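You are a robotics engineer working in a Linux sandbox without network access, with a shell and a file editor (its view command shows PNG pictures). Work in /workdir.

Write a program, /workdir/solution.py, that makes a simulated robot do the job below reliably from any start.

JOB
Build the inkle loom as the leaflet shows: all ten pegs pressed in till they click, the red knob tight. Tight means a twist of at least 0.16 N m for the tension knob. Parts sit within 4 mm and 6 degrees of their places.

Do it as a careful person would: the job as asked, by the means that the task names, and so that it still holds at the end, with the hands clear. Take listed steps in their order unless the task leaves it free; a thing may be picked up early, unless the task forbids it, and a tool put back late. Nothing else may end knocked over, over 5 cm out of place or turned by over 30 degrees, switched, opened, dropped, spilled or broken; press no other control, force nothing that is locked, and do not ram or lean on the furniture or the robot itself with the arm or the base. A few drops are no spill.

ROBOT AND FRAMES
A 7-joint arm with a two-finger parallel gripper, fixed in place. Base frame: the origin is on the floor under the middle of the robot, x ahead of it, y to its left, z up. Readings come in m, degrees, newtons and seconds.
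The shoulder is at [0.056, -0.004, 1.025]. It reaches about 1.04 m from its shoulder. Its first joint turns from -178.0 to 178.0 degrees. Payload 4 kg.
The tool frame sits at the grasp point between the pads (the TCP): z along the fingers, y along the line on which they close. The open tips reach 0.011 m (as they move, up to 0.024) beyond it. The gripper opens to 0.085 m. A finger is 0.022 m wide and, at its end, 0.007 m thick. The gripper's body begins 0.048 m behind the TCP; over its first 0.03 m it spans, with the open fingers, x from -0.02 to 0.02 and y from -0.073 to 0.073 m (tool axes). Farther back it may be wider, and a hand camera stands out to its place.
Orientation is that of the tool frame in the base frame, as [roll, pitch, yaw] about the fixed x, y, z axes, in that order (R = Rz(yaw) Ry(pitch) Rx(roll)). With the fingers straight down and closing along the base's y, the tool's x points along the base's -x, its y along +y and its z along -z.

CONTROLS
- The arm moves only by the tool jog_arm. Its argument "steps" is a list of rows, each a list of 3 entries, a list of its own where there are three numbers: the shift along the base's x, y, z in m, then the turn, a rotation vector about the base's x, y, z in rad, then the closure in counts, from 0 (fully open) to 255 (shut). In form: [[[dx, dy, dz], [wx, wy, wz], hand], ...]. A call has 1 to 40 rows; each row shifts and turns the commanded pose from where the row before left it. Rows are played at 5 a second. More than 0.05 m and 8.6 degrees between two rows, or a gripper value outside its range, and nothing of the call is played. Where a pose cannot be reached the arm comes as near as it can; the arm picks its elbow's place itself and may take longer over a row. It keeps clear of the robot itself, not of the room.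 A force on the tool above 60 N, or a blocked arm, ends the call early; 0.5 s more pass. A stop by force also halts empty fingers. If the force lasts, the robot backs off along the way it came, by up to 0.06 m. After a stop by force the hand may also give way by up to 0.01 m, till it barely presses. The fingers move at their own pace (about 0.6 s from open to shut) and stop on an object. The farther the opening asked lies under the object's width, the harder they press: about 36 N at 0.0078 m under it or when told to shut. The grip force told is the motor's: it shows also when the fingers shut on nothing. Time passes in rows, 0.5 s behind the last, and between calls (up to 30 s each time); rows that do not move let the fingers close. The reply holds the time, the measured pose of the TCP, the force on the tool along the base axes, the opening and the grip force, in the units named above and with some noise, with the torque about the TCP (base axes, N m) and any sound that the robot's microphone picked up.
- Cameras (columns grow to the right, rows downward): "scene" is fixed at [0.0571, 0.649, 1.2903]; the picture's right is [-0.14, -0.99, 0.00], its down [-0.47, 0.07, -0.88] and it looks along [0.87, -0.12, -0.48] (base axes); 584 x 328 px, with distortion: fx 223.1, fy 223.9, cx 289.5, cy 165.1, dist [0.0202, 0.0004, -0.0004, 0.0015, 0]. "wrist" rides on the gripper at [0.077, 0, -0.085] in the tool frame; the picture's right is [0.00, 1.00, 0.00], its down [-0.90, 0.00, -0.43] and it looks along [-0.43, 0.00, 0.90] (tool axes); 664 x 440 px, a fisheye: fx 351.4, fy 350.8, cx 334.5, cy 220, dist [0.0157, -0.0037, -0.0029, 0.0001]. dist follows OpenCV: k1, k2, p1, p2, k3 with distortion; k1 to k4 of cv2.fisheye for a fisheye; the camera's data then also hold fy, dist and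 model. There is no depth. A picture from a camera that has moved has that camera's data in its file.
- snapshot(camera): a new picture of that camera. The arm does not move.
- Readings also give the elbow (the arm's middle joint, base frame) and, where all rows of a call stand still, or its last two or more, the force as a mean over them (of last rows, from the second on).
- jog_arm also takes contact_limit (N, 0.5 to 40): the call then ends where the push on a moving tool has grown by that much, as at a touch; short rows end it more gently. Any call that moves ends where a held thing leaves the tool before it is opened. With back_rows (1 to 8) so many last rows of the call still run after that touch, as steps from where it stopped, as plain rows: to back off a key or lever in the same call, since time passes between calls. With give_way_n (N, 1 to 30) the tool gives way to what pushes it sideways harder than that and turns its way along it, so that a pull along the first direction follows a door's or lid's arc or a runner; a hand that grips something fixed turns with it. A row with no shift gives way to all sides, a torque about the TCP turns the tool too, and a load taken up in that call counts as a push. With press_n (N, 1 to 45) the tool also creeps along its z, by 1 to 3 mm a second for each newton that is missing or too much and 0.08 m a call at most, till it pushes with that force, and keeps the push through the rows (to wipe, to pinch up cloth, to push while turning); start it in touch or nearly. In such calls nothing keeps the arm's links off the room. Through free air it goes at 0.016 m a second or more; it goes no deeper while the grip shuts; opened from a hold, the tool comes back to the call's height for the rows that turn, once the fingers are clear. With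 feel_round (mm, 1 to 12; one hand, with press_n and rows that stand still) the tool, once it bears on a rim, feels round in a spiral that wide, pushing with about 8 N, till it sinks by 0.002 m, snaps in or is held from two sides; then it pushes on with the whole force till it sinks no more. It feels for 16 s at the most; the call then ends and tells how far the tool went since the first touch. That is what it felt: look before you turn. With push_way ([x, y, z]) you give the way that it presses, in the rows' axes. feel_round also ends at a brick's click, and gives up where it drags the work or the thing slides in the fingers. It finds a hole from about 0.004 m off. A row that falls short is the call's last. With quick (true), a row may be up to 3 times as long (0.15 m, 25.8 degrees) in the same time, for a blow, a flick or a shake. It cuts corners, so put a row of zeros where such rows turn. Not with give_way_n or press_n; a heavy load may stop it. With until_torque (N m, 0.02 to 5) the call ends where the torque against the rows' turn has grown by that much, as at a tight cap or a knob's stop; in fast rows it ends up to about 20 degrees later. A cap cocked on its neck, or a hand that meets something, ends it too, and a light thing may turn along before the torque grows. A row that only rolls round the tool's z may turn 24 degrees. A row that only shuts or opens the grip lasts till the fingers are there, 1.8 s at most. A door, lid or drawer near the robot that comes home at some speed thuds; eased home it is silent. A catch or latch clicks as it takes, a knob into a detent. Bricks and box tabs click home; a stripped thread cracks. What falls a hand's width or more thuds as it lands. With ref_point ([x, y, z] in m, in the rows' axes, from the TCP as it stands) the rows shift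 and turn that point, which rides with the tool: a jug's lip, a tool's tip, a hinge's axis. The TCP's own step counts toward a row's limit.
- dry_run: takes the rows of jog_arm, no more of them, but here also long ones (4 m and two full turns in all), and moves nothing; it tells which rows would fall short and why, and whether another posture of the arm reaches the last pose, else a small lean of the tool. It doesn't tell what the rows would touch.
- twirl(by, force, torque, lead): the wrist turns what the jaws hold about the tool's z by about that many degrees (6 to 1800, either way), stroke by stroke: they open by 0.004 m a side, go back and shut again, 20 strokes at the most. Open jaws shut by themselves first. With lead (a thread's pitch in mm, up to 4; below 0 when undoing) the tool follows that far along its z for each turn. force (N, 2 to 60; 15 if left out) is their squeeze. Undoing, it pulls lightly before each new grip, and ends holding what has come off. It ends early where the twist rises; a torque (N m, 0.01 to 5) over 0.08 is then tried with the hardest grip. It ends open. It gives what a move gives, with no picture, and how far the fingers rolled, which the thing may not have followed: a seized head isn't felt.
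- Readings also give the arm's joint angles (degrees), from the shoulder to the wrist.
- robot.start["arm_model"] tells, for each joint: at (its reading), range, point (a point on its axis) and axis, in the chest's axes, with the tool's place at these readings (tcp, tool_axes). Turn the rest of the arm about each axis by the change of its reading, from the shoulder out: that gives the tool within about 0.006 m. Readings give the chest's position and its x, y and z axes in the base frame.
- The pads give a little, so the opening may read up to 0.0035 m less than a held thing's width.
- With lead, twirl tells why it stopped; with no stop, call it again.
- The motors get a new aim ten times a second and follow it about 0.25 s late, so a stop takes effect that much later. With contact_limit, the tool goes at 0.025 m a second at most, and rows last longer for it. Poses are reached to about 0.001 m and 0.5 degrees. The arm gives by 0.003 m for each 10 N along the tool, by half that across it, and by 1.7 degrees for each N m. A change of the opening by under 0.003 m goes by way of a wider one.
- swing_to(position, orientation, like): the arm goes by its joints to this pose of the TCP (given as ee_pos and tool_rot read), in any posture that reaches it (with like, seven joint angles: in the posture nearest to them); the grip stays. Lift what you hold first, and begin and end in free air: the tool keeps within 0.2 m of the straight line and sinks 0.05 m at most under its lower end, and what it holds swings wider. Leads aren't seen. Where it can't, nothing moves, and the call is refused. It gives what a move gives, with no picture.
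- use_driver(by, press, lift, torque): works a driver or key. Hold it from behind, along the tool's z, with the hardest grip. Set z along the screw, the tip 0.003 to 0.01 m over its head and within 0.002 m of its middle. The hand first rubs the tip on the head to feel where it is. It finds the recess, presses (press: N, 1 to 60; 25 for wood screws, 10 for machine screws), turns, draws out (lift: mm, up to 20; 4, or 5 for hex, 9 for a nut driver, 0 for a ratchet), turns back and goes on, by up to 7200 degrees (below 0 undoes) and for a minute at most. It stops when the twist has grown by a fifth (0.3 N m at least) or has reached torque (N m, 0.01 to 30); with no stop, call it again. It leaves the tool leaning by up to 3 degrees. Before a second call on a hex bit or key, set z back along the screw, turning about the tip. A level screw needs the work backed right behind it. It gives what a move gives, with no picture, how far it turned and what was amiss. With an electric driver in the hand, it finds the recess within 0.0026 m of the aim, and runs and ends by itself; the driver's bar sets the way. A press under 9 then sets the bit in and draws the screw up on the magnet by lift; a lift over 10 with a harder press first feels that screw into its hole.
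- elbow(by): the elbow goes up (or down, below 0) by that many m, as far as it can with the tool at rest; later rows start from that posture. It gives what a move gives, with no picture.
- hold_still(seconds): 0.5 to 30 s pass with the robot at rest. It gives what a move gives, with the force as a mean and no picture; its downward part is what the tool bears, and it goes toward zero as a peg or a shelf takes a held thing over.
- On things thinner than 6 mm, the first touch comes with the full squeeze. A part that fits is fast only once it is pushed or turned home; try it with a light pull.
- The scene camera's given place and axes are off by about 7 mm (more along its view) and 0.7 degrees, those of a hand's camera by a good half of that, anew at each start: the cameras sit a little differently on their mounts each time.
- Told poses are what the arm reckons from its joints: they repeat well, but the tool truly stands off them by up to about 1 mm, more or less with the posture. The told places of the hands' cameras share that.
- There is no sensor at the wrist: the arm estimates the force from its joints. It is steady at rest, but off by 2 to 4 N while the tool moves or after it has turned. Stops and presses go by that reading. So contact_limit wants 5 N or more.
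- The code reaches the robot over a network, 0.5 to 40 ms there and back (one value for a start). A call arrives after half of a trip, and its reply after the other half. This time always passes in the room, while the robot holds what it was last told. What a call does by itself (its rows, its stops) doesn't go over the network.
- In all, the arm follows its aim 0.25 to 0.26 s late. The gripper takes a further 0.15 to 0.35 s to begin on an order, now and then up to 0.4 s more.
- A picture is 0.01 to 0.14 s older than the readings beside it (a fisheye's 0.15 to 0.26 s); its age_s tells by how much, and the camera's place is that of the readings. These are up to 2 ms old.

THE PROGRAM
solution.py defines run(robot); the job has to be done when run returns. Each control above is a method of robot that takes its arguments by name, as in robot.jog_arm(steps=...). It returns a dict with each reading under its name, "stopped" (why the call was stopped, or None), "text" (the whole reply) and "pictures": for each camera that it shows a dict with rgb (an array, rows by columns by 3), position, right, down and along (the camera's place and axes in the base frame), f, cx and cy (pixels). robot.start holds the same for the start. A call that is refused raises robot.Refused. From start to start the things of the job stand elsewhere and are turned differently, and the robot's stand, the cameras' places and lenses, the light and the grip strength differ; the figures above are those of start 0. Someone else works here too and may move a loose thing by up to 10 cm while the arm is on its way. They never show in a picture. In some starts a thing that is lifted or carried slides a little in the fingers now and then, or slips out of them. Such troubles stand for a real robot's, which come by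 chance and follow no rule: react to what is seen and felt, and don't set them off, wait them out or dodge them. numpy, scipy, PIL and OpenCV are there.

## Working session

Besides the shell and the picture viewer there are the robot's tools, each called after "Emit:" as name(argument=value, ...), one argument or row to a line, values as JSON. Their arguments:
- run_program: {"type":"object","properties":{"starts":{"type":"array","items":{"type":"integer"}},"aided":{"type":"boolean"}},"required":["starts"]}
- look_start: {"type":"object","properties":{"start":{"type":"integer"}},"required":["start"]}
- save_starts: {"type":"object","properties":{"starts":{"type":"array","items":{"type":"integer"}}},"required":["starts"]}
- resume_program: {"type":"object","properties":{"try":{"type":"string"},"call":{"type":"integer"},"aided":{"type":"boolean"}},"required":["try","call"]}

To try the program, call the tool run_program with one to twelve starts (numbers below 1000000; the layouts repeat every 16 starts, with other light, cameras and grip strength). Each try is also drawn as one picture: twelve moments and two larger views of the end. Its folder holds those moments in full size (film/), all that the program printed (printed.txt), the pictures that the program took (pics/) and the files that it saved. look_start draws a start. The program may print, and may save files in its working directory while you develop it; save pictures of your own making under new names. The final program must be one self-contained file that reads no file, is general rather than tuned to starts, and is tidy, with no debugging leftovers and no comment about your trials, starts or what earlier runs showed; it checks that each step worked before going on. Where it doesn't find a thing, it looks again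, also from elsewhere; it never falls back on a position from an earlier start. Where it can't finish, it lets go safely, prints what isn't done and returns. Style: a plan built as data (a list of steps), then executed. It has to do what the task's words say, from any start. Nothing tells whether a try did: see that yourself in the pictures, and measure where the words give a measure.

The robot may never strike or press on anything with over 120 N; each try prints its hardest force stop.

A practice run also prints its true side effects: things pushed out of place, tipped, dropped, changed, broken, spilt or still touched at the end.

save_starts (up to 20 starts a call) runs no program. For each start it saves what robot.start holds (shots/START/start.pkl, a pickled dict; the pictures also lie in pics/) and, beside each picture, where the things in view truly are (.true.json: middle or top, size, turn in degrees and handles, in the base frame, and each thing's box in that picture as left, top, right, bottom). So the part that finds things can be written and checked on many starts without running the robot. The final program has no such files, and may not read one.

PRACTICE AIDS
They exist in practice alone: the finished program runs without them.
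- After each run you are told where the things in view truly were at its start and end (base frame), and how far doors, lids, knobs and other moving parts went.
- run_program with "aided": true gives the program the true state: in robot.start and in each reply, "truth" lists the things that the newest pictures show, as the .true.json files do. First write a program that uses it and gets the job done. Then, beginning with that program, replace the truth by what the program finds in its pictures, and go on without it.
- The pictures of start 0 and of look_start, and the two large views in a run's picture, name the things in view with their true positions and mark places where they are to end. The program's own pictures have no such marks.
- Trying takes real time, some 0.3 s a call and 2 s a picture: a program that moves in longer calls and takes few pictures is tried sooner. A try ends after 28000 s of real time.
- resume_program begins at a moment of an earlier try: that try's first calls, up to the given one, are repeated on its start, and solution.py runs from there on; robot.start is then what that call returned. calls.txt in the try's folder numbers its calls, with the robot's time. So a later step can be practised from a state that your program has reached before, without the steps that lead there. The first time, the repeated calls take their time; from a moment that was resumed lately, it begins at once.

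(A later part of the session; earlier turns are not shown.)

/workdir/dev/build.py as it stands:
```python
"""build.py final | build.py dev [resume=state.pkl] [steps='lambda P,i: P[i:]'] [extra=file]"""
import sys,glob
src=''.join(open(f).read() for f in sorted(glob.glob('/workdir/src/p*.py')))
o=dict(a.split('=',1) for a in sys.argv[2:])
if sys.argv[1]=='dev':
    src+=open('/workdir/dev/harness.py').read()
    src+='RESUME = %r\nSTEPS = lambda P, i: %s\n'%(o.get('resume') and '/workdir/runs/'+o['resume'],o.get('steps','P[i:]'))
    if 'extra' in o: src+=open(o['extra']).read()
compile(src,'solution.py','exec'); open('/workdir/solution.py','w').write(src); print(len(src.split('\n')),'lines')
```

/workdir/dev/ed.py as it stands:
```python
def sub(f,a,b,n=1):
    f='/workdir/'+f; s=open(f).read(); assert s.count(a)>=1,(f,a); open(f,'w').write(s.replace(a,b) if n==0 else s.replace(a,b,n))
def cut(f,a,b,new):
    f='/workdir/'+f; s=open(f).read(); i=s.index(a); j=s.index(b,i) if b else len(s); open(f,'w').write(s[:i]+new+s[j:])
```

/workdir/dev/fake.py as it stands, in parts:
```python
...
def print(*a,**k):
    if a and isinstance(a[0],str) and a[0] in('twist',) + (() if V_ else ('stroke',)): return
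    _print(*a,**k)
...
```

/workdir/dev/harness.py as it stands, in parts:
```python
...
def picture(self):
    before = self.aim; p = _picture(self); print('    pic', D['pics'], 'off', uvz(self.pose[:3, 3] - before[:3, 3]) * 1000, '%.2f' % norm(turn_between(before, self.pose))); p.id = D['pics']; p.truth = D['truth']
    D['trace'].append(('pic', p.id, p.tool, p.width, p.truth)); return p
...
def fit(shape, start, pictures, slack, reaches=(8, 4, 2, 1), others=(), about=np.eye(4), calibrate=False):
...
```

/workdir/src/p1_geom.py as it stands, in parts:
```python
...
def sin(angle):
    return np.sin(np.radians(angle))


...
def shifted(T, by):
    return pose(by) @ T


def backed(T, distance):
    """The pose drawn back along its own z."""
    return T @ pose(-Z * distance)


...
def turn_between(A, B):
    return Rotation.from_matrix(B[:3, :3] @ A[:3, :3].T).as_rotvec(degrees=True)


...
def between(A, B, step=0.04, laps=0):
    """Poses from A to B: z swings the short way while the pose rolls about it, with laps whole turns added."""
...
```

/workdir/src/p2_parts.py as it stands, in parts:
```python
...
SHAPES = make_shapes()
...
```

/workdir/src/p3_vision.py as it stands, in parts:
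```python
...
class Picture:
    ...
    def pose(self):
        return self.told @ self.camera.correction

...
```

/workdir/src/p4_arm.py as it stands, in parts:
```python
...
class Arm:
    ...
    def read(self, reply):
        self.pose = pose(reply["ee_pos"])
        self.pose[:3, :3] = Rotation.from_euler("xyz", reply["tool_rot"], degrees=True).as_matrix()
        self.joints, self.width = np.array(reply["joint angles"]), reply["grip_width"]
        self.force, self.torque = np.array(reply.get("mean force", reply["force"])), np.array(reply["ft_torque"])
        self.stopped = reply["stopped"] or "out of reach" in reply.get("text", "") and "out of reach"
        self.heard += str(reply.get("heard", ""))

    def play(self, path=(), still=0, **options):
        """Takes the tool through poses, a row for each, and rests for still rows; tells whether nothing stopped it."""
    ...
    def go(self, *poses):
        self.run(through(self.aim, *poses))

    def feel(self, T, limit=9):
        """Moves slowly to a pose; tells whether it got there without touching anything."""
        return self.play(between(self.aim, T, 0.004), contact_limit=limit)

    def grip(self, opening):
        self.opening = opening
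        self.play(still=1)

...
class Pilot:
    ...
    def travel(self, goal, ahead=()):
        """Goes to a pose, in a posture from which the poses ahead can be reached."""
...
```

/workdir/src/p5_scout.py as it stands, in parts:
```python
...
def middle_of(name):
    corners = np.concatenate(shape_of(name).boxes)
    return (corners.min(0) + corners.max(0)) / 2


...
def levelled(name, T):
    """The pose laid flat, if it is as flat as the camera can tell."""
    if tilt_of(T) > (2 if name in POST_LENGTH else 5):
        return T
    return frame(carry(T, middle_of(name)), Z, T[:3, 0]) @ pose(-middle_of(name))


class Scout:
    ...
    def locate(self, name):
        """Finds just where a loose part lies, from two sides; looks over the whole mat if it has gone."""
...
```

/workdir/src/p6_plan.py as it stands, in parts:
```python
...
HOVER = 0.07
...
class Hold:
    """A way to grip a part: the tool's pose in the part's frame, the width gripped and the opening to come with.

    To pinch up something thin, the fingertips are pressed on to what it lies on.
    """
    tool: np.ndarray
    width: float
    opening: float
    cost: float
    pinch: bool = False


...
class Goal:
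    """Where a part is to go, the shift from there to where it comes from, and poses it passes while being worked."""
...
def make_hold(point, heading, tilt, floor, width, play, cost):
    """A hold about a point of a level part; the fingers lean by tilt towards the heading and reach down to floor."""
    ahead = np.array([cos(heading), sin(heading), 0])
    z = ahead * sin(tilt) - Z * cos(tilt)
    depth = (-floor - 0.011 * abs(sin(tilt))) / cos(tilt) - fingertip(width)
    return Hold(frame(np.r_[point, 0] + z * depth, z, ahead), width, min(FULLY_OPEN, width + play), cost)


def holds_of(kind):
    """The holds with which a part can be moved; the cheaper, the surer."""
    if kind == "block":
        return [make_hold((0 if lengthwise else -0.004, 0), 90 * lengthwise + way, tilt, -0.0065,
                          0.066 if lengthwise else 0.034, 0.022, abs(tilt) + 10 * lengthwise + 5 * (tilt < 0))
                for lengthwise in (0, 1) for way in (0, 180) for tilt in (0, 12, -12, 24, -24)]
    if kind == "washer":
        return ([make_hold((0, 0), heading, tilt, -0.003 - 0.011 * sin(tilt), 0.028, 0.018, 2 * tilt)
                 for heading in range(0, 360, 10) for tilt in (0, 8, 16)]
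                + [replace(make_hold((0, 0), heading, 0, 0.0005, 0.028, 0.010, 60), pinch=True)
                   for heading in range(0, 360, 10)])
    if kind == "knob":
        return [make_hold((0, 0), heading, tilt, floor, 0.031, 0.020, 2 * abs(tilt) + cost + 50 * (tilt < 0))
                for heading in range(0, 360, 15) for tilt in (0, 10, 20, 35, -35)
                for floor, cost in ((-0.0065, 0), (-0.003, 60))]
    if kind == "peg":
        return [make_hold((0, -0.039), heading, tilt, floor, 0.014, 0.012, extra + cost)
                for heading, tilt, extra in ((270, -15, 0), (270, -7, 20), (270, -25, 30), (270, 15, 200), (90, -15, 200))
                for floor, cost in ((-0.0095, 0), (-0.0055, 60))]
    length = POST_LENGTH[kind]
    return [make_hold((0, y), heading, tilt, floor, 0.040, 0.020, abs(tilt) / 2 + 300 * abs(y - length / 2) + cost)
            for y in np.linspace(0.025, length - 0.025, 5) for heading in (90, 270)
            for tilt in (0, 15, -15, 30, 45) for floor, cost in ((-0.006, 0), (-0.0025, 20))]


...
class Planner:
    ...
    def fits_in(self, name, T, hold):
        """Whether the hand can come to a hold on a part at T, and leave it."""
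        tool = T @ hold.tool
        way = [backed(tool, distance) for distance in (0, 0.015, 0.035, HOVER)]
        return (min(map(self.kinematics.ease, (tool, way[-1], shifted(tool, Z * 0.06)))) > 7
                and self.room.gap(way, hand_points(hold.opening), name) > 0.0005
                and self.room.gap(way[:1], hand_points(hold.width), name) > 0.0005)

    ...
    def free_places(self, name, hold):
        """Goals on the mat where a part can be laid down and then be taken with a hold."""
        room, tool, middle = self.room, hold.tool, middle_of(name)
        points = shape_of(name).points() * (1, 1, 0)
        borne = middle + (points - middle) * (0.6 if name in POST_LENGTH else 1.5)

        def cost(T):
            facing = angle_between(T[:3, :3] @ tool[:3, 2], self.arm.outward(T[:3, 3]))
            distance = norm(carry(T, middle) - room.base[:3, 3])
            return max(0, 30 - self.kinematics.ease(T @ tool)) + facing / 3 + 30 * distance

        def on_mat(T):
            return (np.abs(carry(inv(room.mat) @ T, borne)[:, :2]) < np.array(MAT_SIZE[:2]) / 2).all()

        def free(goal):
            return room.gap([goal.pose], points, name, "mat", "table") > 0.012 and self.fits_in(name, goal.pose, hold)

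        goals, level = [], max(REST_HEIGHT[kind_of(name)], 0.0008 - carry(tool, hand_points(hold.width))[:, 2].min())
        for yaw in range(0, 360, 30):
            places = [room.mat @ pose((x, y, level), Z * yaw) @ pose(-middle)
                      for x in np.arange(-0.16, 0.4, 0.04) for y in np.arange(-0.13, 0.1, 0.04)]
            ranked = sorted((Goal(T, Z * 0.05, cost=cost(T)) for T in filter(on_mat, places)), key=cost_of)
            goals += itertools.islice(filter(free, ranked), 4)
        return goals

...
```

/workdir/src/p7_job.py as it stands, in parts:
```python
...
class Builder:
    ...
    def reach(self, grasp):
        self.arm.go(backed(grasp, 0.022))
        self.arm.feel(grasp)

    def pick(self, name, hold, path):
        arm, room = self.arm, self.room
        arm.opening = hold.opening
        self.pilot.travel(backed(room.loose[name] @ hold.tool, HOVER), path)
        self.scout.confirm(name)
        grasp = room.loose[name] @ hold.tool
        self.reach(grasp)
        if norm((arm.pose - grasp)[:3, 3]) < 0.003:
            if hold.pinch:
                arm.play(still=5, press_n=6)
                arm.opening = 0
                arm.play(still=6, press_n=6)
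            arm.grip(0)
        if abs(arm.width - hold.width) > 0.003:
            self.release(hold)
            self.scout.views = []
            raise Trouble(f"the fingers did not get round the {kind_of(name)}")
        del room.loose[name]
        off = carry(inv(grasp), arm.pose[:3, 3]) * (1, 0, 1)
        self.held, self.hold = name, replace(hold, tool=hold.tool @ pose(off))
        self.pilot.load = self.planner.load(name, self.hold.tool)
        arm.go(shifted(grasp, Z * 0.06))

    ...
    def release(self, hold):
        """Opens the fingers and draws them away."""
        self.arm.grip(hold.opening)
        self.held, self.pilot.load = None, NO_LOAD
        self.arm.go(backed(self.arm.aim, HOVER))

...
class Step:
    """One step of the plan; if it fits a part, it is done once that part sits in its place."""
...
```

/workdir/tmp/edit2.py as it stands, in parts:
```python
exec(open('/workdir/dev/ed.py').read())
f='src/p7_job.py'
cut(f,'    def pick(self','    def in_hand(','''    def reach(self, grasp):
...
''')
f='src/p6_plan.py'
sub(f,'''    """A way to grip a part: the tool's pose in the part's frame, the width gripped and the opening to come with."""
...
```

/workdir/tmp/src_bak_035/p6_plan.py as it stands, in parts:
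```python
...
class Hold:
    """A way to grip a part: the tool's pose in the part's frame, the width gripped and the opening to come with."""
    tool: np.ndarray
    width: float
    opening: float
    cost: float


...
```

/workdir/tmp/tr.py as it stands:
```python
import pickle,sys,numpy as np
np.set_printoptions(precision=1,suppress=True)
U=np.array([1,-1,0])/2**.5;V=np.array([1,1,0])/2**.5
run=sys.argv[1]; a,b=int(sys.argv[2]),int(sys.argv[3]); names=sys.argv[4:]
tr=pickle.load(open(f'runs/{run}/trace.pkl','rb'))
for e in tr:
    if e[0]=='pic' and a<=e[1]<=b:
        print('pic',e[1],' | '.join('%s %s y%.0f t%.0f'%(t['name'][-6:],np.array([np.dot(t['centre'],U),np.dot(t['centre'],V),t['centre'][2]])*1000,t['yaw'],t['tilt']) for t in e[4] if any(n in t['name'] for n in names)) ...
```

```bash
cd /workdir; grep -v "fit#\|pic \|recognise" runs/037_start87/log.txt | sed -n 6,48p | cut -c1-210
```

```text
    c108 t155.0  try_route<travel n4  [208.4 545.5 845.2] F [-1.8 -1.1 -0.5] w34.3 q [ 14  43 -21  85  17  55 -20]   
    c111 t156.7  reach<pinch n2  [208.2 545.  797.2] F [-1.6 -0.5  2.1] w34.3 q [ 15  47 -20  87  19  49 -21]   
    c112 t158.4  feel<reach n6 {'contact_limit': 9} [208.2 545.1 775. ] F [ 1.9 -0.2 -1.5] w34.3 q [ 16  49 -19  88  20  46 -22]   
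    c113 t160.7  pinch<attempt n6 {'press_n': 20} [207.9 546.  773.9] F [-0.6 -5.4 17.8] w35.2 q [ 16  49 -18  88  20  46 -22]   
    c114 t163.6  pinch<attempt n6 {'press_n': 20} [208.5 549.1 776.8] F [-1.  -3.  20.1] w0.0 q [ 16  49 -18  87  20  46 -22]   
    c115 t164.4  pinch<attempt n1  [207.9 543.1 777. ] F [0.  1.6 3. ] w0.0 q [ 16  49 -18  88  19  46 -22]   
    c116 t165.1  grip<pinch n1  [207.9 542.8 777. ] F [0.  1.1 3. ] w0.0 q [ 16  49 -18  88  19  46 -22]   
RESULT 20 0 0.034 0 z 773.9 776.8 w 0.0 0.0 0.0 [([0.532, 0.239, 0.752], 0)]
    c119 t166.6  pinch<attempt n1  [207.9 542.9 777. ] F [-0.2 -3.2  6.2] w0.0 q [ 16  49 -18  88  19  47 -22]   
    c120 t168.2  grip<release n1  [207.9 542.8 776.9] F [0.1 0.4 0.3] w34.1 q [ 16  49 -18  88  19  47 -22]   
    c121 t169.8  release<pinch n2  [207.5 543.3 843.8] F [-0.1 -0.4 -1.4] w34.1 q [ 15  43 -20  85  17  55 -20]   
    c122 t171.3  try_route<travel n1  [207.4 543.3 843. ] F [-0.5 -0.6 -2.1] w34.1 q [ 15  43 -20  85  17  55 -20]   
    c125 t173.0  reach<pinch n2  [207.9 545.2 796.7] F [ 0.6 -0.6 -1.8] w34.1 q [ 16  47 -18  87  18  49 -21]   
    c126 t174.7  feel<reach n6 {'contact_limit': 9} [207.5 545.1 774.5] F [-0.7 -1.3 -0.6] w34.1 q [ 16  49 -18  87  19  46 -22]   
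    c127 t176.5  pinch<attempt n6 {'press_n': 6} [207.6 545.5 774.3] F [-1.3 -3.6  5.8] w34.1 q [ 16  49 -18  88  19  46 -22]   
    c128 t178.9  pinch<attempt n6 {'press_n': 6} [208.  545.6 776.6] F [-0.6 -0.7  7.6] w24.4 q [ 16  49 -18  88  19  46 -21]   
    c129 t179.6  pinch<attempt n1  [207.8 545.  783. ] F [-0.1  0.2  0.4] w24.4 q [ 16  48 -18  88  18  47 -21]   
    c130 t180.9  grip<pinch n1  [207.7 545.  782.9] F [-0.1  0.6 -0.1] w0.0 q [ 17  49 -18  87  18  48 -21]   
RESULT 6 0.025 0.034 0 z 774.3 776.6 w 0.0244 0.0244 0.0 [([0.533, 0.239, 0.752], 0)]
    c133 t182.4  pinch<attempt n1  [207.7 545.  776.8] F [-1.7  0.   2. ] w0.0 q [ 16  49 -18  88  18  46 -21]   
    c134 t183.5  grip<release n1  [207.7 545.3 775.7] F [-1.7  0.4  1.5] w34.1 q [ 16  49 -18  88  18  46 -21]   
    c135 t185.2  release<pinch n2  [208.1 545.3 845. ] F [-0.4 -1.   0.6] w34.1 q [ 15  43 -19  85  16  55 -19]   
    c136 t185.9  try_route<travel n1  [208.  545.3 843.4] F [-0.4 -0.7  0.4] w34.1 q [ 15  43 -19  85  16  55 -19]   
    c139 t188.4  reach<pinch n2  [208.6 544.9 797.7] F [-0.8  0.3 -0.5] w34.1 q [ 16  47 -18  87  17  49 -20]   
    c140 t190.1  feel<reach n6 {'contact_limit': 9} [208.7 545.7 775.7] F [ 0.8 -1.4  1.1] w34.1 q [ 17  49 -17  88  18  46 -20]   
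    c141 t191.8  pinch<attempt n6 {'press_n': 15} [208.7 546.2 774. ] F [-1.3 -4.  14.2] w34.3 q [ 17  49 -17  88  18  46 -20]   
    c142 t194.1  pinch<attempt n6 {'press_n': 15} [209.7 547.4 776. ] F [ 1.7 -1.3 15.1] w24.9 q [ 16  49 -17  88  18  46 -20]   
    c143 t195.1  pinch<attempt n1  [206.8 545.2 777.4] F [-0.1 -0.8  0.9] w24.0 q [ 17  49 -17  88  18  46 -21]  stopped in row 1: the held thing left the tool; the commanded pose is now the measured one 
TROUBLE c143 p7 a move was cut short (stopped in row 1: the held thing left the tool; the commanded pose is now the measured one)
pinch: a move was cut short (stopped in row 1: the held thing left the tool; the commanded pose is now the measured one)
    c144 t197.3  try_route<travel n8  [ 239.7  612.5 1055.4] F [0.1 0.1 0.4] w85.1 q [ 11  25 -23  80  14  52 -10]   
    c147 t200.1  try_route<travel n6  [170.4 522.6 848.5] F [0.4 0.3 1. ] w85.1 q [ 51  31  10 118  60  19 -68]   
    c150 t202.9  try_route<travel n5  [226.3 504.  847.6] F [-0.2 -1.1  1.9] w85.1 q [-22  41 -47 117  33  12 -19]   
       [-41.7 -98.2 -33. ]  err [ 1.4  0.2 -1. ] yaw 0.0/-30 tilt 0.0/0
    c153 t205.5  try_route<travel n4  [208.2 546.4 845.6] F [-0.6  0.1  1.5] w34.1 q [ 12  44 -26  84  22  56 -23]   
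    c156 t207.2  reach<pinch n2  [208.  547.2 797.6] F [ 1.3 -1.   1.7] w34.1 q [ 13  48 -24  86  23  50 -24]   
    c157 t208.9  feel<reach n6 {'contact_limit': 9} [208.3 546.2 775.1] F [-1.8  0.6 -0.9] w34.1 q [ 13  50 -23  87  24  47 -25]   
    c158 t210.6  pinch<attempt n6 {'press_n': 20} [207.9 547.3 774. ] F [-3.5 -5.1 16.5] w35.2 q [ 14  50 -22  87  24  47 -25]   
    c159 t217.1  pinch<attempt n6 {'press_n': 20} [209.7 550.2 776.7] F [-0.6 -1.3 20.1] w0.0 q [ 14  50 -22  87  24  48 -25]   
    c160 t218.1  pinch<attempt n1  [206.7 544.4 776.7] F [-2.1  1.8  2.2] w0.0 q [ 14  50 -22  88  23  47 -25]   
    c161 t218.8  grip<pinch n1  [206.6 544.3 776.7] F [-2.   1.5  2.5] w0.0 q [ 14  50 -22  88  23  47 -25]   
RESULT 20 0 0.034 0 z 774.0 776.7 w 0.0 0.0 0.0 [([0.534, 0.241, 0.752], 0)]
    c164 t220.2  pinch<attempt n1  [206.8 544.5 776.7] F [-3.6 -0.9  4.5] w0.0 q [ 14  50 -22  87  23  48 -25]   
```

```bash
cd /workdir; cat > tmp/x_pinch.py <<'EOF'
def pinch(self):
    arm,room=self.arm,self.room
    self.scout.locate('washer')
    for press,to,opening,tilt in [(12,0.027,0.032,0),(12,0.0263,0.032,0),(12,0.0257,0.032,0),(25,0.0263,0.032,0),(25,0.025,0.032,0),(5,0.027,0.032,0),(0,0.0265,0.032,0)]:
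        T=room.loose['washer']; T[2,3]=room.mat[2,3]+0.001
        holds=[make_hold((0,0),h,tilt,0.0005,0.028,opening-0.028,0) for h in range(0,360,10)]
        hold=min(holds,key=lambda h:norm(turn_between(arm.pose,T@h.tool)))
        arm.opening=opening; self.pilot.travel(backed(T@hold.tool,HOVER)); arm.picture()
        p=arm.picture(); room.loose['washer']=T=levelled('washer',fit(SHAPES['washer'],T,[p],(0.004,0.004,0.0002,0.1,0.1,1),(12,6,3,1)).pose)
        grasp=T@hold.tool; self.reach(grasp)
        if press: arm.play(still=6,press_n=press)
        else: arm.go(shifted(grasp,Z*-0.004))
        z0=arm.pose[2,3]; arm.opening=to
        if press: arm.play(still=6,press_n=press)
        else: arm.play(still=6)
        w1,z1,g=arm.width,arm.pose[2,3],arm.force[2]
        arm.play(between(arm.aim,shifted(arm.aim,Z*0.02),0.005)); w2=arm.width; p=arm.picture(); a=[(t['centre'],t['tilt']) for t in p.truth if 'washer' in t['name']]; arm.grip(0); w3=arm.width
        p=arm.picture(); print('RESULT',press,to,opening,tilt,'z',round(z0*1000,1),round(z1*1000,1),'w',w1,w2,w3,a,[(t['centre'],t['tilt']) for t in p.truth if 'washer' in t['name']])
        arm.feel(shifted(grasp,Z*0.002)); self.release(hold)
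PINCH=Step('pinch',pinch)
EOF
python3 dev/build.py dev resume=035_start87/state_100.pkl steps='[PINCH]' extra=tmp/x_pinch.py
```

```text
1819 lines
```

Emit:
resume_program(
  try="035_start87",
  call=100,
  aided=true,
)

```text
start 87: the program ran to its end; ended at 269 s after 133 calls; force stops 0; side effects: none; picture: runs/038_start87/film.png
truly, at the start (base frame, m): short post middle [0.719, 0.026, 0.758], turned -45.0 degrees; tall post middle [0.864, -0.034, 0.758], turned -45.0 degrees; medium post middle [0.784, -0.01, 0.758], turned -45.0 degrees; tension block middle [0.442, 0.237, 0.762], turned 73.0 degrees; brass washer middle [0.534, 0.166, 0.76], turned -45.0 degrees; warp peg middle [0.258, 0.457, 0.763], turned -45.0 degrees; warp peg middle [0.288, 0.427, 0.763], turned -45.0 degrees; warp peg middle [0.318, 0.397, 0.763], turned -45.0 degrees; warp peg middle [0.347, 0.367, 0.763], turned -45.0 degrees; warp peg middle [0.377, 0.338, 0.763], turned -45.0 degrees; warp peg middle [0.35, 0.548, 0.763], turned -45.0 degrees; warp peg middle [0.38, 0.519, 0.763], turned -45.0 degrees; warp peg middle [0.41, 0.489, 0.763], turned -45.0 degrees; warp peg middle [0.439, 0.459, 0.763], turned -45.0 degrees; warp peg middle [0.469, 0.43, 0.763], turned -45.0 degrees; tension knob middle [0.511, 0.084, 0.754], turned 110.0 degrees
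truly, at the end (base frame, m): short post middle [0.719, 0.026, 0.758], turned -45.0 degrees; tall post middle [0.864, -0.034, 0.758], turned -45.0 degrees; medium post middle [0.784, -0.01, 0.758], turned -45.0 degrees; tension block middle [0.658, 0.24, 0.796], turned -45.0 degrees; brass washer middle [0.534, 0.238, 0.752], turned -31.0 degrees; warp peg middle [0.258, 0.457, 0.763], turned -45.0 degrees; warp peg middle [0.288, 0.427, 0.763], turned -45.0 degrees; warp peg middle [0.318, 0.397, 0.763], turned -45.0 degrees; warp peg middle [0.348, 0.368, 0.763], turned -45.0 degrees; warp peg middle [0.377, 0.338, 0.763], turned -45.0 degrees; warp peg middle [0.35, 0.549, 0.763], turned -45.0 degrees; warp peg middle [0.38, 0.519, 0.763], turned -45.0 degrees; warp peg middle [0.41, 0.489, 0.763], turned -45.0 degrees; warp peg middle [0.439, 0.459, 0.763], turned -45.0 degrees; warp peg middle [0.469, 0.43, 0.763], turned -45.0 degrees; tension knob middle [0.511, 0.084, 0.754], turned 109.0 degrees
The loom is built.
END t 268.6 calls 233 pics 30 cpu 2
```

```bash
cd /workdir; grep RESULT runs/038_start87/log.txt;  grep "pinch<\|feel<reach" runs/038_start87/log.txt | cut -c1-190 | head -40
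```

```text
RESULT 12 0.027 0.032 0 z 774.2 774.8 w 0.0264 0.0304 0.0 [([0.532, 0.239, 0.752], 0)] [([0.532, 0.239, 0.752], 0)]
RESULT 12 0.0263 0.032 0 z 774.2 776.1 w 0.0268 0.0264 0.0 [([0.533, 0.239, 0.752], 0)] [([0.533, 0.239, 0.752], 0)]
RESULT 12 0.0257 0.032 0 z 774.2 776.5 w 0.0253 0.026 0.0 [([0.533, 0.239, 0.752], 0)] [([0.533, 0.239, 0.752], 0)]
RESULT 25 0.0263 0.032 0 z 773.9 775.9 w 0.0297 0.0264 0.0 [([0.533, 0.239, 0.752], 0)] [([0.533, 0.239, 0.752], 0)]
RESULT 25 0.025 0.032 0 z 774.2 776.4 w 0.024 0.0279 0.0 [([0.533, 0.239, 0.752], 0)] [([0.533, 0.239, 0.752], 0)]
RESULT 5 0.027 0.032 0 z 774.3 774.8 w 0.0268 0.0264 0.0 [([0.534, 0.239, 0.752], 0)] [([0.534, 0.239, 0.752], 0)]
RESULT 0 0.0265 0.032 0 z 774.2 776.3 w 0.026 0.026 0.0 [([0.534, 0.238, 0.752], 0)] [([0.534, 0.238, 0.752], 0)]
    c114 t159.2  feel<reach n6 {'contact_limit': 9} [207.7 545.6 775. ] F [-0.2 -1.1 -0.5] w32.3 q [ 16  49 -19  88  20  46 -22]   
    c115 t160.9  pinch<attempt n6 {'press_n': 12} [207.7 545.4 774.2] F [-1.  -3.7 11.1] w32.3 q [ 16  49 -19  88  20  46 -22]   
    c116 t163.0  pinch<attempt n6 {'press_n': 12} [207.1 546.7 774.8] F [-1.6 -3.  11.9] w26.4 q [ 16  49 -18  88  20  46 -22]   
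    c117 t164.5  pinch<attempt n5  [207.1 544.5 780.5] F [-0.5 -1.3 -0.6] w30.4 q [ 16  49 -19  88  19  47 -22]  stopped in row 5: the held thing left the tool; the commanded pose is now the
    c132 t175.4  feel<reach n6 {'contact_limit': 9} [208.2 545.3 774.9] F [-2.1 -0.3 -0.4] w31.9 q [ 16  49 -18  88  19  46 -22]   
    c133 t177.2  pinch<attempt n6 {'press_n': 12} [208.3 545.6 774.2] F [-3.1 -3.7 10.7] w32.3 q [ 16  49 -18  88  19  46 -22]   
    c134 t179.3  pinch<attempt n6 {'press_n': 12} [208.4 548.2 776.1] F [-1.2  1.  13.2] w26.8 q [ 16  49 -18  87  19  46 -22]   
    c135 t180.2  pinch<attempt n5  [208.2 547.7 776.2] F [-0.3  0.8  1.2] w26.4 q [ 16  49 -18  88  19  46 -22]  stopped in row 2: the held thing left the tool; the commanded pose is now the
    c150 t190.5  feel<reach n6 {'contact_limit': 9} [208.  544.7 775.4] F [-0.6  1.5 -1.2] w31.9 q [ 16  49 -17  88  18  46 -21]   
    c151 t192.2  pinch<attempt n6 {'press_n': 12} [208.  545.3 774.2] F [-1.2 -1.4 11.1] w31.9 q [ 17  49 -17  88  18  46 -21]   
    c152 t194.3  pinch<attempt n6 {'press_n': 12} [208.8 546.8 776.5] F [-1.5  1.7 12.3] w25.3 q [ 17  49 -17  88  18  46 -21]   
    c153 t196.3  pinch<attempt n5  [208.5 545.4 788.5] F [-0.2  1.3 -1. ] w26.0 q [ 16  48 -18  87  17  48 -20]   
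    c168 t207.4  feel<reach n6 {'contact_limit': 9} [209.  545.1 775. ] F [ 1.3 -1.1  0.3] w31.9 q [ 17  49 -16  88  17  46 -20]   
    c169 t209.2  pinch<attempt n6 {'press_n': 25} [208.6 545.7 773.9] F [-1.3 -6.7 19.8] w32.8 q [ 17  49 -16  88  17  46 -20]   
    c170 t210.4  pinch<attempt n6 {'press_n': 25} [209.2 547.2 775.9] F [-2.1 -8.  28.3] w29.7 q [ 17  49 -16  88  17  46 -20]  stopped in row 2: the held thing left the tool; the commanded 
    c171 t211.9  pinch<attempt n5  [209.  547.4 796.1] F [-0.6 -2.3  0.7] w26.4 q [ 17  47 -16  87  17  48 -20]   
    c186 t223.3  feel<reach n6 {'contact_limit': 9} [208.3 545.6 775.4] F [-1.2 -0.1  0.9] w31.9 q [ 17  49 -16  88  16  46 -19]   
    c187 t225.1  pinch<attempt n6 {'press_n': 25} [208.3 546.2 774.2] F [-4.  -6.1 20.2] w32.8 q [ 18  49 -15  88  16  46 -19]   
    c188 t227.2  pinch<attempt n6 {'press_n': 25} [209.  547.4 776.4] F [-3.8 -4.1 25.3] w24.0 q [ 18  49 -15  88  16  45 -19]   
    c189 t229.0  pinch<attempt n5  [209.4 545.8 781.7] F [-1.8  2.   1. ] w27.9 q [ 17  48 -16  88  16  46 -19]  stopped in row 5: the held thing left the tool; the commanded pose is now the
    c204 t241.8  feel<reach n6 {'contact_limit': 9} [208.6 545.  775.7] F [-0.1  0.8  0.2] w31.9 q [ 18  49 -15  88  15  46 -19]   
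    c205 t243.6  pinch<attempt n6 {'press_n': 5} [208.3 545.3 774.3] F [-1.7 -1.2  4.1] w31.9 q [ 18  49 -15  88  16  46 -19]   
    c206 t245.7  pinch<attempt n6 {'press_n': 5} [208.3 545.7 774.8] F [-1.5 -0.8  5.2] w26.8 q [ 18  49 -15  88  15  45 -19]   
    c207 t247.2  pinch<attempt n5  [208.6 545.6 791.4] F [-0.8  0.  -1.3] w26.4 q [ 18  47 -15  87  15  47 -19]   
    c222 t258.1  feel<reach n6 {'contact_limit': 9} [209.6 545.6 774.9] F [ 0.6  0.  -0.5] w31.9 q [ 18  49 -14  88  15  46 -18]   
    c223 t258.8  pinch<attempt n1  [209.7 546.3 774.2] F [-0.6 -2.3  5.3] w31.9 q [ 18  49 -14  88  15  45 -18]   
    c224 t260.9  pinch<attempt n6  [209.7 547.2 776.3] F [-0.6 -1.8  6.2] w26.0 q [ 18  49 -14  88  15  45 -18]   
    c225 t262.4  pinch<attempt n5  [209.9 546.4 790.8] F [-0.1 -0.6 -1.1] w26.0 q [ 18  47 -14  87  14  47 -18]   
```

```bash
cd /workdir; python3 - <<'EOF'
exec(open('/workdir/dev/ed.py').read())
f='src/p7_job.py'
sub(f,'''            if hold.pinch:
                arm.play(still=5, press_n=6)
                arm.opening = 0
                arm.play(still=6, press_n=6)
''','')
f='src/p6_plan.py'
sub(f,'''opening to come with.

    To pinch up something thin, the fingertips are pressed on to what it lies on.
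    """''','''opening to come with."""''')
sub(f,'''    pinch: bool = False
''','')
cut(f,'        return ([make_hold((0, 0), heading, tilt, -0.003','    if kind == "knob":','''        return [make_hold((0, 0), heading, tilt, -0.003 - 0.011 * sin(tilt), 0.027, 0.019, 2 * tilt)
                for heading in range(0, 360, 10) for tilt in (0, 8, 16)]
''')
sub(f,'''        """Goals on the mat where a part can be laid down and then be taken with a hold."""
        room, tool, middle = self.room, hold.tool, middle_of(name)
''','''        """Goals where a part can be laid down and then be taken with a hold: on the mat, the washer on its plinth."""
        room, tool, middle = self.room, hold.tool, middle_of(name)
        if name == "washer" and "plinth" in room.fixtures:
            places = [room.fixtures["plinth"][1] @ pose(turn=Z * spin) for spin in range(0, 360, 10)]
            return [Goal(T, Z * 0.05) for T in places if self.fits_in(name, T, hold)]
''')
EOF
python3 dev/build.py dev resume=035_start86/state_108.pkl steps='P[4:7]'
```

```text
1792 lines
```

Emit:
resume_program(
  try="035_start86",
  call=108,
  aided=true,
)

```text
start 86: the program ran to its end; ended at 405 s after 175 calls; force stops 0; side effects: none; picture: runs/039_start86/film.png
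truly, at the start (base frame, m): short post middle [0.813, -0.046, 0.758], turned -135.0 degrees; tall post middle [0.93, -0.184, 0.758], turned -9.0 degrees; medium post middle [0.929, 0.05, 0.758], turned 65.0 degrees; tension block middle [0.638, 0.016, 0.762], turned -50.0 degrees; brass washer middle [0.605, 0.096, 0.76], turned -45.0 degrees; warp peg middle [0.329, 0.386, 0.763], turned -45.0 degrees; warp peg middle [0.359, 0.356, 0.763], turned -45.0 degrees; warp peg middle [0.388, 0.326, 0.763], turned -45.0 degrees; warp peg middle [0.418, 0.297, 0.763], turned -45.0 degrees; warp peg middle [0.448, 0.267, 0.763], turned -45.0 degrees; warp peg middle [0.421, 0.478, 0.763], turned -45.0 degrees; warp peg middle [0.451, 0.448, 0.763], turned -45.0 degrees; warp peg middle [0.48, 0.418, 0.763], turned -45.0 degrees; warp peg middle [0.51, 0.389, 0.763], turned -45.0 degrees; warp peg middle [0.54, 0.359, 0.763], turned -45.0 degrees; tension knob middle [0.75, 0.029, 0.759], turned 106.0 degrees
truly, at the end (base frame, m): short post middle [0.814, -0.046, 0.758], turned -135.0 degrees; tall post middle [0.931, -0.184, 0.758], turned -9.0 degrees; medium post middle [0.929, 0.05, 0.758], turned 65.0 degrees; tension block middle [0.733, 0.169, 0.796], turned -45.0 degrees; warp peg middle [0.33, 0.386, 0.763], turned -45.0 degrees; warp peg middle [0.359, 0.356, 0.763], turned -45.0 degrees; warp peg middle [0.389, 0.327, 0.763], turned -45.0 degrees; warp peg middle [0.419, 0.297, 0.763], turned -45.0 degrees; warp peg middle [0.448, 0.267, 0.763], turned -45.0 degrees; warp peg middle [0.421, 0.478, 0.763], turned -45.0 degrees; warp peg middle [0.451, 0.448, 0.763], turned -45.0 degrees; warp peg middle [0.481, 0.418, 0.763], turned -45.0 degrees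; warp peg middle [0.511, 0.389, 0.763], turned -45.0 degrees; warp peg middle [0.54, 0.359, 0.763], turned -45.0 degrees; tension knob middle [0.753, 0.192, 0.817], turned -8.0 degrees; loom base middle [0.707, 0.209, 0.784], turned -45.0 degrees
TROUBLE c208 p16 the block does not sit in its place
The loom is built.
END t 404.8 calls 283 pics 28 cpu 4
```

```bash
cd /workdir; f=runs/039_start86/log.txt; grep "pic " $f | cut -c1-50 | head -12; awk '/^STEP 5/,0' $f | grep -v "pic \|refit base" | cut -c1-190 | head -70; python3 tmp/tr.py 039_start86 1 60 block | uniq -f2
```

```text
    pic 1 off [ 0.7 -0.3  0.9] 0.51
    pic 2 off [ 0.9 -0.6  0.6] 0.12
    pic 3 off [ 0.2 -0.1 -0.1] 0.36
    pic 4 off [ 0.1 -0.2  0.6] 0.08
    pic 5 off [0.1 0.  0.3] 0.14
    pic 6 off [ 0.6 -0.3 -0.2] 0.24
    pic 7 off [0.3 0.6 0.4] 0.21
    pic 8 off [ 0.3 -0.1  0.3] 0.23
    pic 9 off [ 0.1  0.1 -0.7] 0.05
    pic 10 off [0.2 0.4 0. ] 0.27
    pic 11 off [-0.3 -0.1  0.1] 0.22
    pic 12 off [-0.3 -0.2 -0.1] 0.23
STEP 5 line the block up call 200 t 301.2 cpu 2
  fit#41 check_seat block [14] sup 0.34 n198 moved [ 0.8 -0.7 -0.1] [-0.1  0.1 -0.3] err [-3.9 -0.5 -1.5] yaw -45.3/-45 tilt 0.1/0
    c203 t305.3  try_route<travel n9  [394.4 524.9 928.9] F [ 1.8 -0.1 -1.9] w85.1 q [-46  51 -62 115 -37 -10  67]   
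  fit#44 check_seat block [15] sup 0.90 n217 moved [ 4.7  0.2 -1.8] [-0.6  0.7  0.5] err [-0.2  1.8 -3.4] yaw -44.4/-45 tilt 0.9/0
    c206 t308.4  try_route<travel n5  [300.6 581.6 927.9] F [-1.1  2.   0.5] w85.1 q [  7  40 -42 115 -69 -58  70]   
  fit#47 check_seat block [16] sup 0.84 n259 moved [ 4.5 -0.9  2. ] [ 0.  -0.9  0.8] err [0.4 0.3 0.8] yaw -44.0/-45 tilt 0.9/0
TROUBLE c208 p16 the block does not sit in its place
    c209 t318.6  try_route<travel n40  [391.2 646.2 879.3] F [-13.9   1.7  11.6] w85.1 q [  -4   59  -46   56 -140  -64 -146]   
    c210 t319.7  try_route<travel n3  [397.6 650.5 875.6] F [-13.4   2.1  12.3] w85.1 q [  -2   62  -43   49 -146  -68 -163]   
    c213 t321.4  reach<line_block_up n2  [398.9 660.6 828.7] F [-13.2   1.1  12.8] w85.1 q [  -2   65  -42   49 -145  -64 -164]   
    c214 t323.1  feel<reach n6 {'contact_limit': 9} [398.9 664.7 807. ] F [-0.8  1.2  0.2] w85.1 q [  -1   67  -41   49 -144  -62 -164]   
    c215 t325.0  grip<line_block_up n1  [399.4 664.6 807.8] F [-0.3  0.9  0. ] w66.1 q [  -1   67  -41   49 -144  -62 -164]   
    c216 t326.1  grip<release n1  [399.3 664.6 807.8] F [-0.3  1.1 -0.1] w85.1 q [  -1   67  -41   49 -144  -62 -164]   
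    c217 t327.1  release<line_block_up n2  [400.  649.8 876.2] F [-0.1  0.4 -0.6] w85.1 q [  -3   61  -43   49 -146  -68 -163]   
  fit#52 check_seat block [18] sup 0.98 n203 moved [ 1.4 -0.5 -1. ] [-0.8 -0.5  0. ] err [ 1.6  0.3 -2.2] yaw -44.9/-45 tilt 0.9/0
STEP 6 turn the knob tight call 219 t 327.9 cpu 2
    c220 t331.1  try_route<change_posture n9  [ 271.1  432.2 1078.9] F [-0.6  1.3 -0.2] w51.2 q [ -32   21  -60   87 -166  -71 -162]   
    c221 t340.6 swing_to swing<change_posture n0 {'like': [15.252858458322038, 8.081498133165477, -3.1805546814893342e-15, 95.04209101717147, -0.06237010690011021, 56.86115069337417, 0.05700
    c222 t342.8  try_route<travel n8  [383.9 640.1 902. ] F [ 14.5  -1.8 -14.9] w51.2 q [15 45  0 69 -1 46  1]   
  fit#55 check_seat knob [19] sup 0.97 n100 moved [-0.8 -0.   0.4] [-0.1 -0.1  0. ] err [ 1.1 -0.2 -1. ] yaw -45.0/-60 tilt 0.1/0
    c225 t344.5  reach<reach_for_knob n2  [391.6 654.1 857.3] F [ 14.6  -2.8 -13.6] w51.2 q [15 50  0 68 -1 42  1]   
    c226 t346.2  feel<reach n6 {'contact_limit': 9} [395.3 660.7 835.8] F [-1.   0.6  0.8] w51.2 q [15 52  0 67 -1 40  1]   
    c227 t348.4  wind<wind_back n5 {'quick': np.True_} [404.1 662.1 835.5] F [-1.5  0.4  3. ] w51.2 q [ -2  75 -47  25  25  84  80]   
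  fit#58 wind_back knob [20] sup 0.92 n108 moved [-0.9  0.1  0. ] [-0. -0. -0.] err [ 0.9  0.9 -1.3] yaw -44.9/-60 tilt 0.0/0
    c230 t349.9  wind_back<tighten_knob n1  [403.3 663.3 836.3] F [-1.9 -0.2  2.3] w51.2 q [ -1  75 -47  26  25  83  80]   
    c231 t351.7  grip<stroke n1  [402.8 662.  836.4] F [-3.5 -1.3  2.6] w31.6 q [ -1  75 -47  25  25  84  80]   
    c232 t355.3  wind<stroke n10 {'quick': np.True_, 'until_torque': 0.8} [390.  669.5 836. ] F [-3.7 -5.4  0.1] w31.6 q [ 34  73  49  27 -26  85 -80]   
    c233 t357.3  grip<stroke n1  [390.1 669.4 836.2] F [ 0.1 -1.1 -1.2] w51.5 q [ 34  73  49  28 -26  84 -80]   
    c234 t360.0  wind<wind_back n9 {'quick': np.True_} [401.4 660.5 835.4] F [ 0.7 -1.8  0.7] w51.5 q [-12  72 -65  52  49  66  34]   
  fit#61 wind_back knob [21] sup 0.88 n103 moved [-0.8 -0.1  0. ] [-0. -0.  0.] err [ 1.3  0.6 -1.9] yaw -44.9/139 tilt 0.0/0
    c237 t361.5  wind_back<tighten_knob n1  [400.9 660.4 835.3] F [ 1.2 -2.3 -0.5] w51.5 q [-12  72 -65  52  49  66  34]   
stroke 2140 slip 1.0 stalls 0 [ 0.3 -0.3  0. ]
    c238 t363.7  grip<stroke n1  [399.4 660.4 835.9] F [-0.6 -3.4 -0.9] w31.1 q [-12  72 -65  52  49  66  34]   
    c239 t365.9  wind<stroke n7 {'quick': np.True_, 'until_torque': 0.8} [390.7 666.1 835.9] F [-0.6 -2.9  0.9] w31.1 q [ 33  60  28  53  -9  58 -51]   
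    c240 t367.1  grip<stroke n1  [391.4 666.6 835.3] F [-0.8 -1.3  0.4] w51.2 q [ 34  60  28  54  -9  58 -52]   
    c241 t369.2  wind<wind_back n8 {'quick': np.False_} [396.2 660.9 835.5] F [ 0.5 -0.1 -0.2] w51.2 q [14 52  0 67 -4 40 12]   
  fit#64 wind_back knob [22] sup 0.92 n104 moved [-0.7 -0.1  0. ] [-0. -0.  0.] err [ 1.5  0.  -1. ] yaw -45.0/39 tilt 0.0/0
    c244 t370.7  wind_back<tighten_knob n1  [396.2 660.9 835.5] F [ 0.6 -0.6 -0.6] w51.2 q [14 52  0 67 -4 40 12]   
stroke 2240 slip 0.3 stalls 0 [ 0.1 -0.1  0. ]
    c245 t372.5  grip<stroke n1  [394.9 661.5 835.7] F [-0.5  0.1 -0.3] w30.8 q [14 52  0 67 -4 41 12]   
    c246 t373.4  wind<stroke n2 {'quick': np.False_, 'until_torque': 0.8} [393.9 662.3 835.7] F [-0.4  4.2 -0.6] w30.8 q [21 52  8 67 -5 40 -6]   
    c247 t375.0  grip<stroke n1  [394.4 661.9 835.6] F [-0.2  1.9 -0.2] w51.2 q [20 52  8 67 -5 41 -6]   
    c248 t375.9  wind<wind_back n2 {'quick': np.False_} [396.2 661.4 835.8] F [-0.4  0.2 -0.7] w51.2 q [14 53  0 67 -4 41 12]   
  fit#67 wind_back knob [23] sup 0.95 n104 moved [-0.9 -0.1  0. ] [-0.  0.  0.] err [ 1.4  0.  -1. ] yaw -45.0/23 tilt 0.0/0
    c251 t377.4  wind_back<tighten_knob n1  [396.1 661.  835.5] F [ 0.4 -0.1 -0.5] w51.2 q [14 53  0 67 -4 41 11]   
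stroke 2255 slip 0.4 stalls 0 [ 0.1 -0.  -0.1]
    c252 t379.0  grip<stroke n1  [394.9 660.9 836. ] F [-0.8  1.2  0.8] w31.9 q [14 52 -1 67 -4 41 12]   
    c253 t380.0  wind<stroke n2 {'quick': np.False_, 'until_torque': 0.8} [393.6 662.  836.1] F [-0.6  2.1 -1.2] w31.9 q [20 52  8 67 -5 41 -5]   
    c254 t381.1  grip<stroke n1  [395.1 661.5 835.3] F [-0.2 -0.  -0.5] w50.7 q [20 52  8 67 -5 41 -5]   
    c255 t382.2  wind<wind_back n2 {'quick': np.False_} [396.1 661.  835.9] F [-0.3 -0.1 -0.3] w50.7 q [13 52 -1 67 -4 40 12]   
  fit#70 wind_back knob [24] sup 0.93 n104 moved [-0.8 -0.1  0. ] [-0. -0.  0.] err [ 0.9 -0.7 -1.1] yaw -45.0/8 tilt 0.0/0
    c258 t383.7  wind_back<tighten_knob n1  [396.4 660.  835.5] F [-1.2  0.4  0.2] w50.7 q [13 52 -1 67 -4 40 12]   
stroke 2270 slip 0.2 stalls 0 [-0.2  0.1 -0.1]
    c259 t385.3  grip<stroke n1  [394.8 661.7 836.1] F [-2.2  0.1  1.1] w30.8 q [14 53 -1 67 -4 41 12]   
    c260 t386.2  wind<stroke n2 {'quick': np.False_, 'until_torque': 0.8} [393.8 662.5 836.1] F [-2.1  0.1  1.2] w30.8 q [20 52  7 67 -5 41 -5]   
    c261 t387.8  grip<stroke n1  [393.9 662.4 836. ] F [-1.  -0.7 -0.4] w51.2 q [20 52  7 67 -5 41 -5]   
    c262 t388.7  wind<wind_back n2 {'quick': np.False_} [396.3 660.5 835. ] F [-0.6 -0.4  0.4] w51.2 q [14 53 -1 67 -4 41 11]   
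  fit#73 wind_back knob [25] sup 0.91 n104 moved [-0.9 -0.1  0. ] [ 0. -0. -0.] err [ 1.3 -0.  -1.1] yaw -45.0/-6 tilt 0.0/0
    c265 t390.2  wind_back<tighten_knob n1  [396.2 660.5 835.4] F [-0.1 -0.6  0.4] w51.2 q [14 52 -1 67 -4 41 11]   
stroke 2284 slip 0.2 stalls 0 [-0.1 -0.   0. ]
    c266 t391.5  grip<stroke n1  [394.6 661.3 835.9] F [-1.5 -0.1  0.5] w31.9 q [14 52 -1 67 -4 41 11]   
    c267 t392.4  wind<stroke n2 {'quick': np.False_, 'until_torque': 0.8} [393.  661.3 835.4] F [-1.8 -0.2  0.8] w30.8 q [20 52  7 68 -5 40 -5]   
    c268 t393.8  grip<stroke n1  [394.6 661.3 835.3] F [-0.8 -0.5 -0.3] w51.2 q [20 52  8 67 -5 41 -5]   
    c269 t394.7  wind<wind_back n2 {'quick': np.False_} [396.4 661.  835.5] F [-0.7 -0.3  0.2] w51.2 q [13 53 -1 67 -3 41 11]   
  fit#76 wind_back knob [26] sup 0.92 n104 moved [-0.8 -0.1  0. ] [-0. -0. -0.] err [ 1.3 -1.3 -1.1] yaw -45.0/-7 tilt 0.0/0
    c272 t396.2  wind_back<tighten_knob n1  [396.5 660.7 835.1] F [-0.  -0.1 -0.2] w51.2 q [13 53 -1 67 -4 41 11]   
stroke 2298 slip 12.5 stalls 1 [0.1 0.1 0.1]
    c273 t397.8  grip<stroke n1  [394.6 661.3 835.5] F [-1.7  0.4 -0. ] w31.9 q [14 52 -1 67 -3 41 11]   
    c274 t398.7  wind<stroke n2 {'quick': False, 'until_torque': 0.8} [393.2 662.1 835.4] F [-2.3  0.1  0. ] w30.8 q [20 52  7 67 -5 41 -5]   
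    c275 t399.8  grip<stroke n1  [394.5 660.9 835.5] F [-1.3 -0.6  0.4] w51.2 q [20 52  7 67 -5 41 -6]   
pic 1  block [401.6 635.  796. ] y-45 t0
pic 5  block [402.3 635.7 796. ] y-45 t0
pic 11  block [403.1 636.4 796. ] y-45 t0
pic 18  block [398.8 636.4 796. ] y-45 t0
pic 22  block [399.5 637.1 796. ] y-45 t0
pic 27  block [398.8 637.8 796. ] y-45 t0
```

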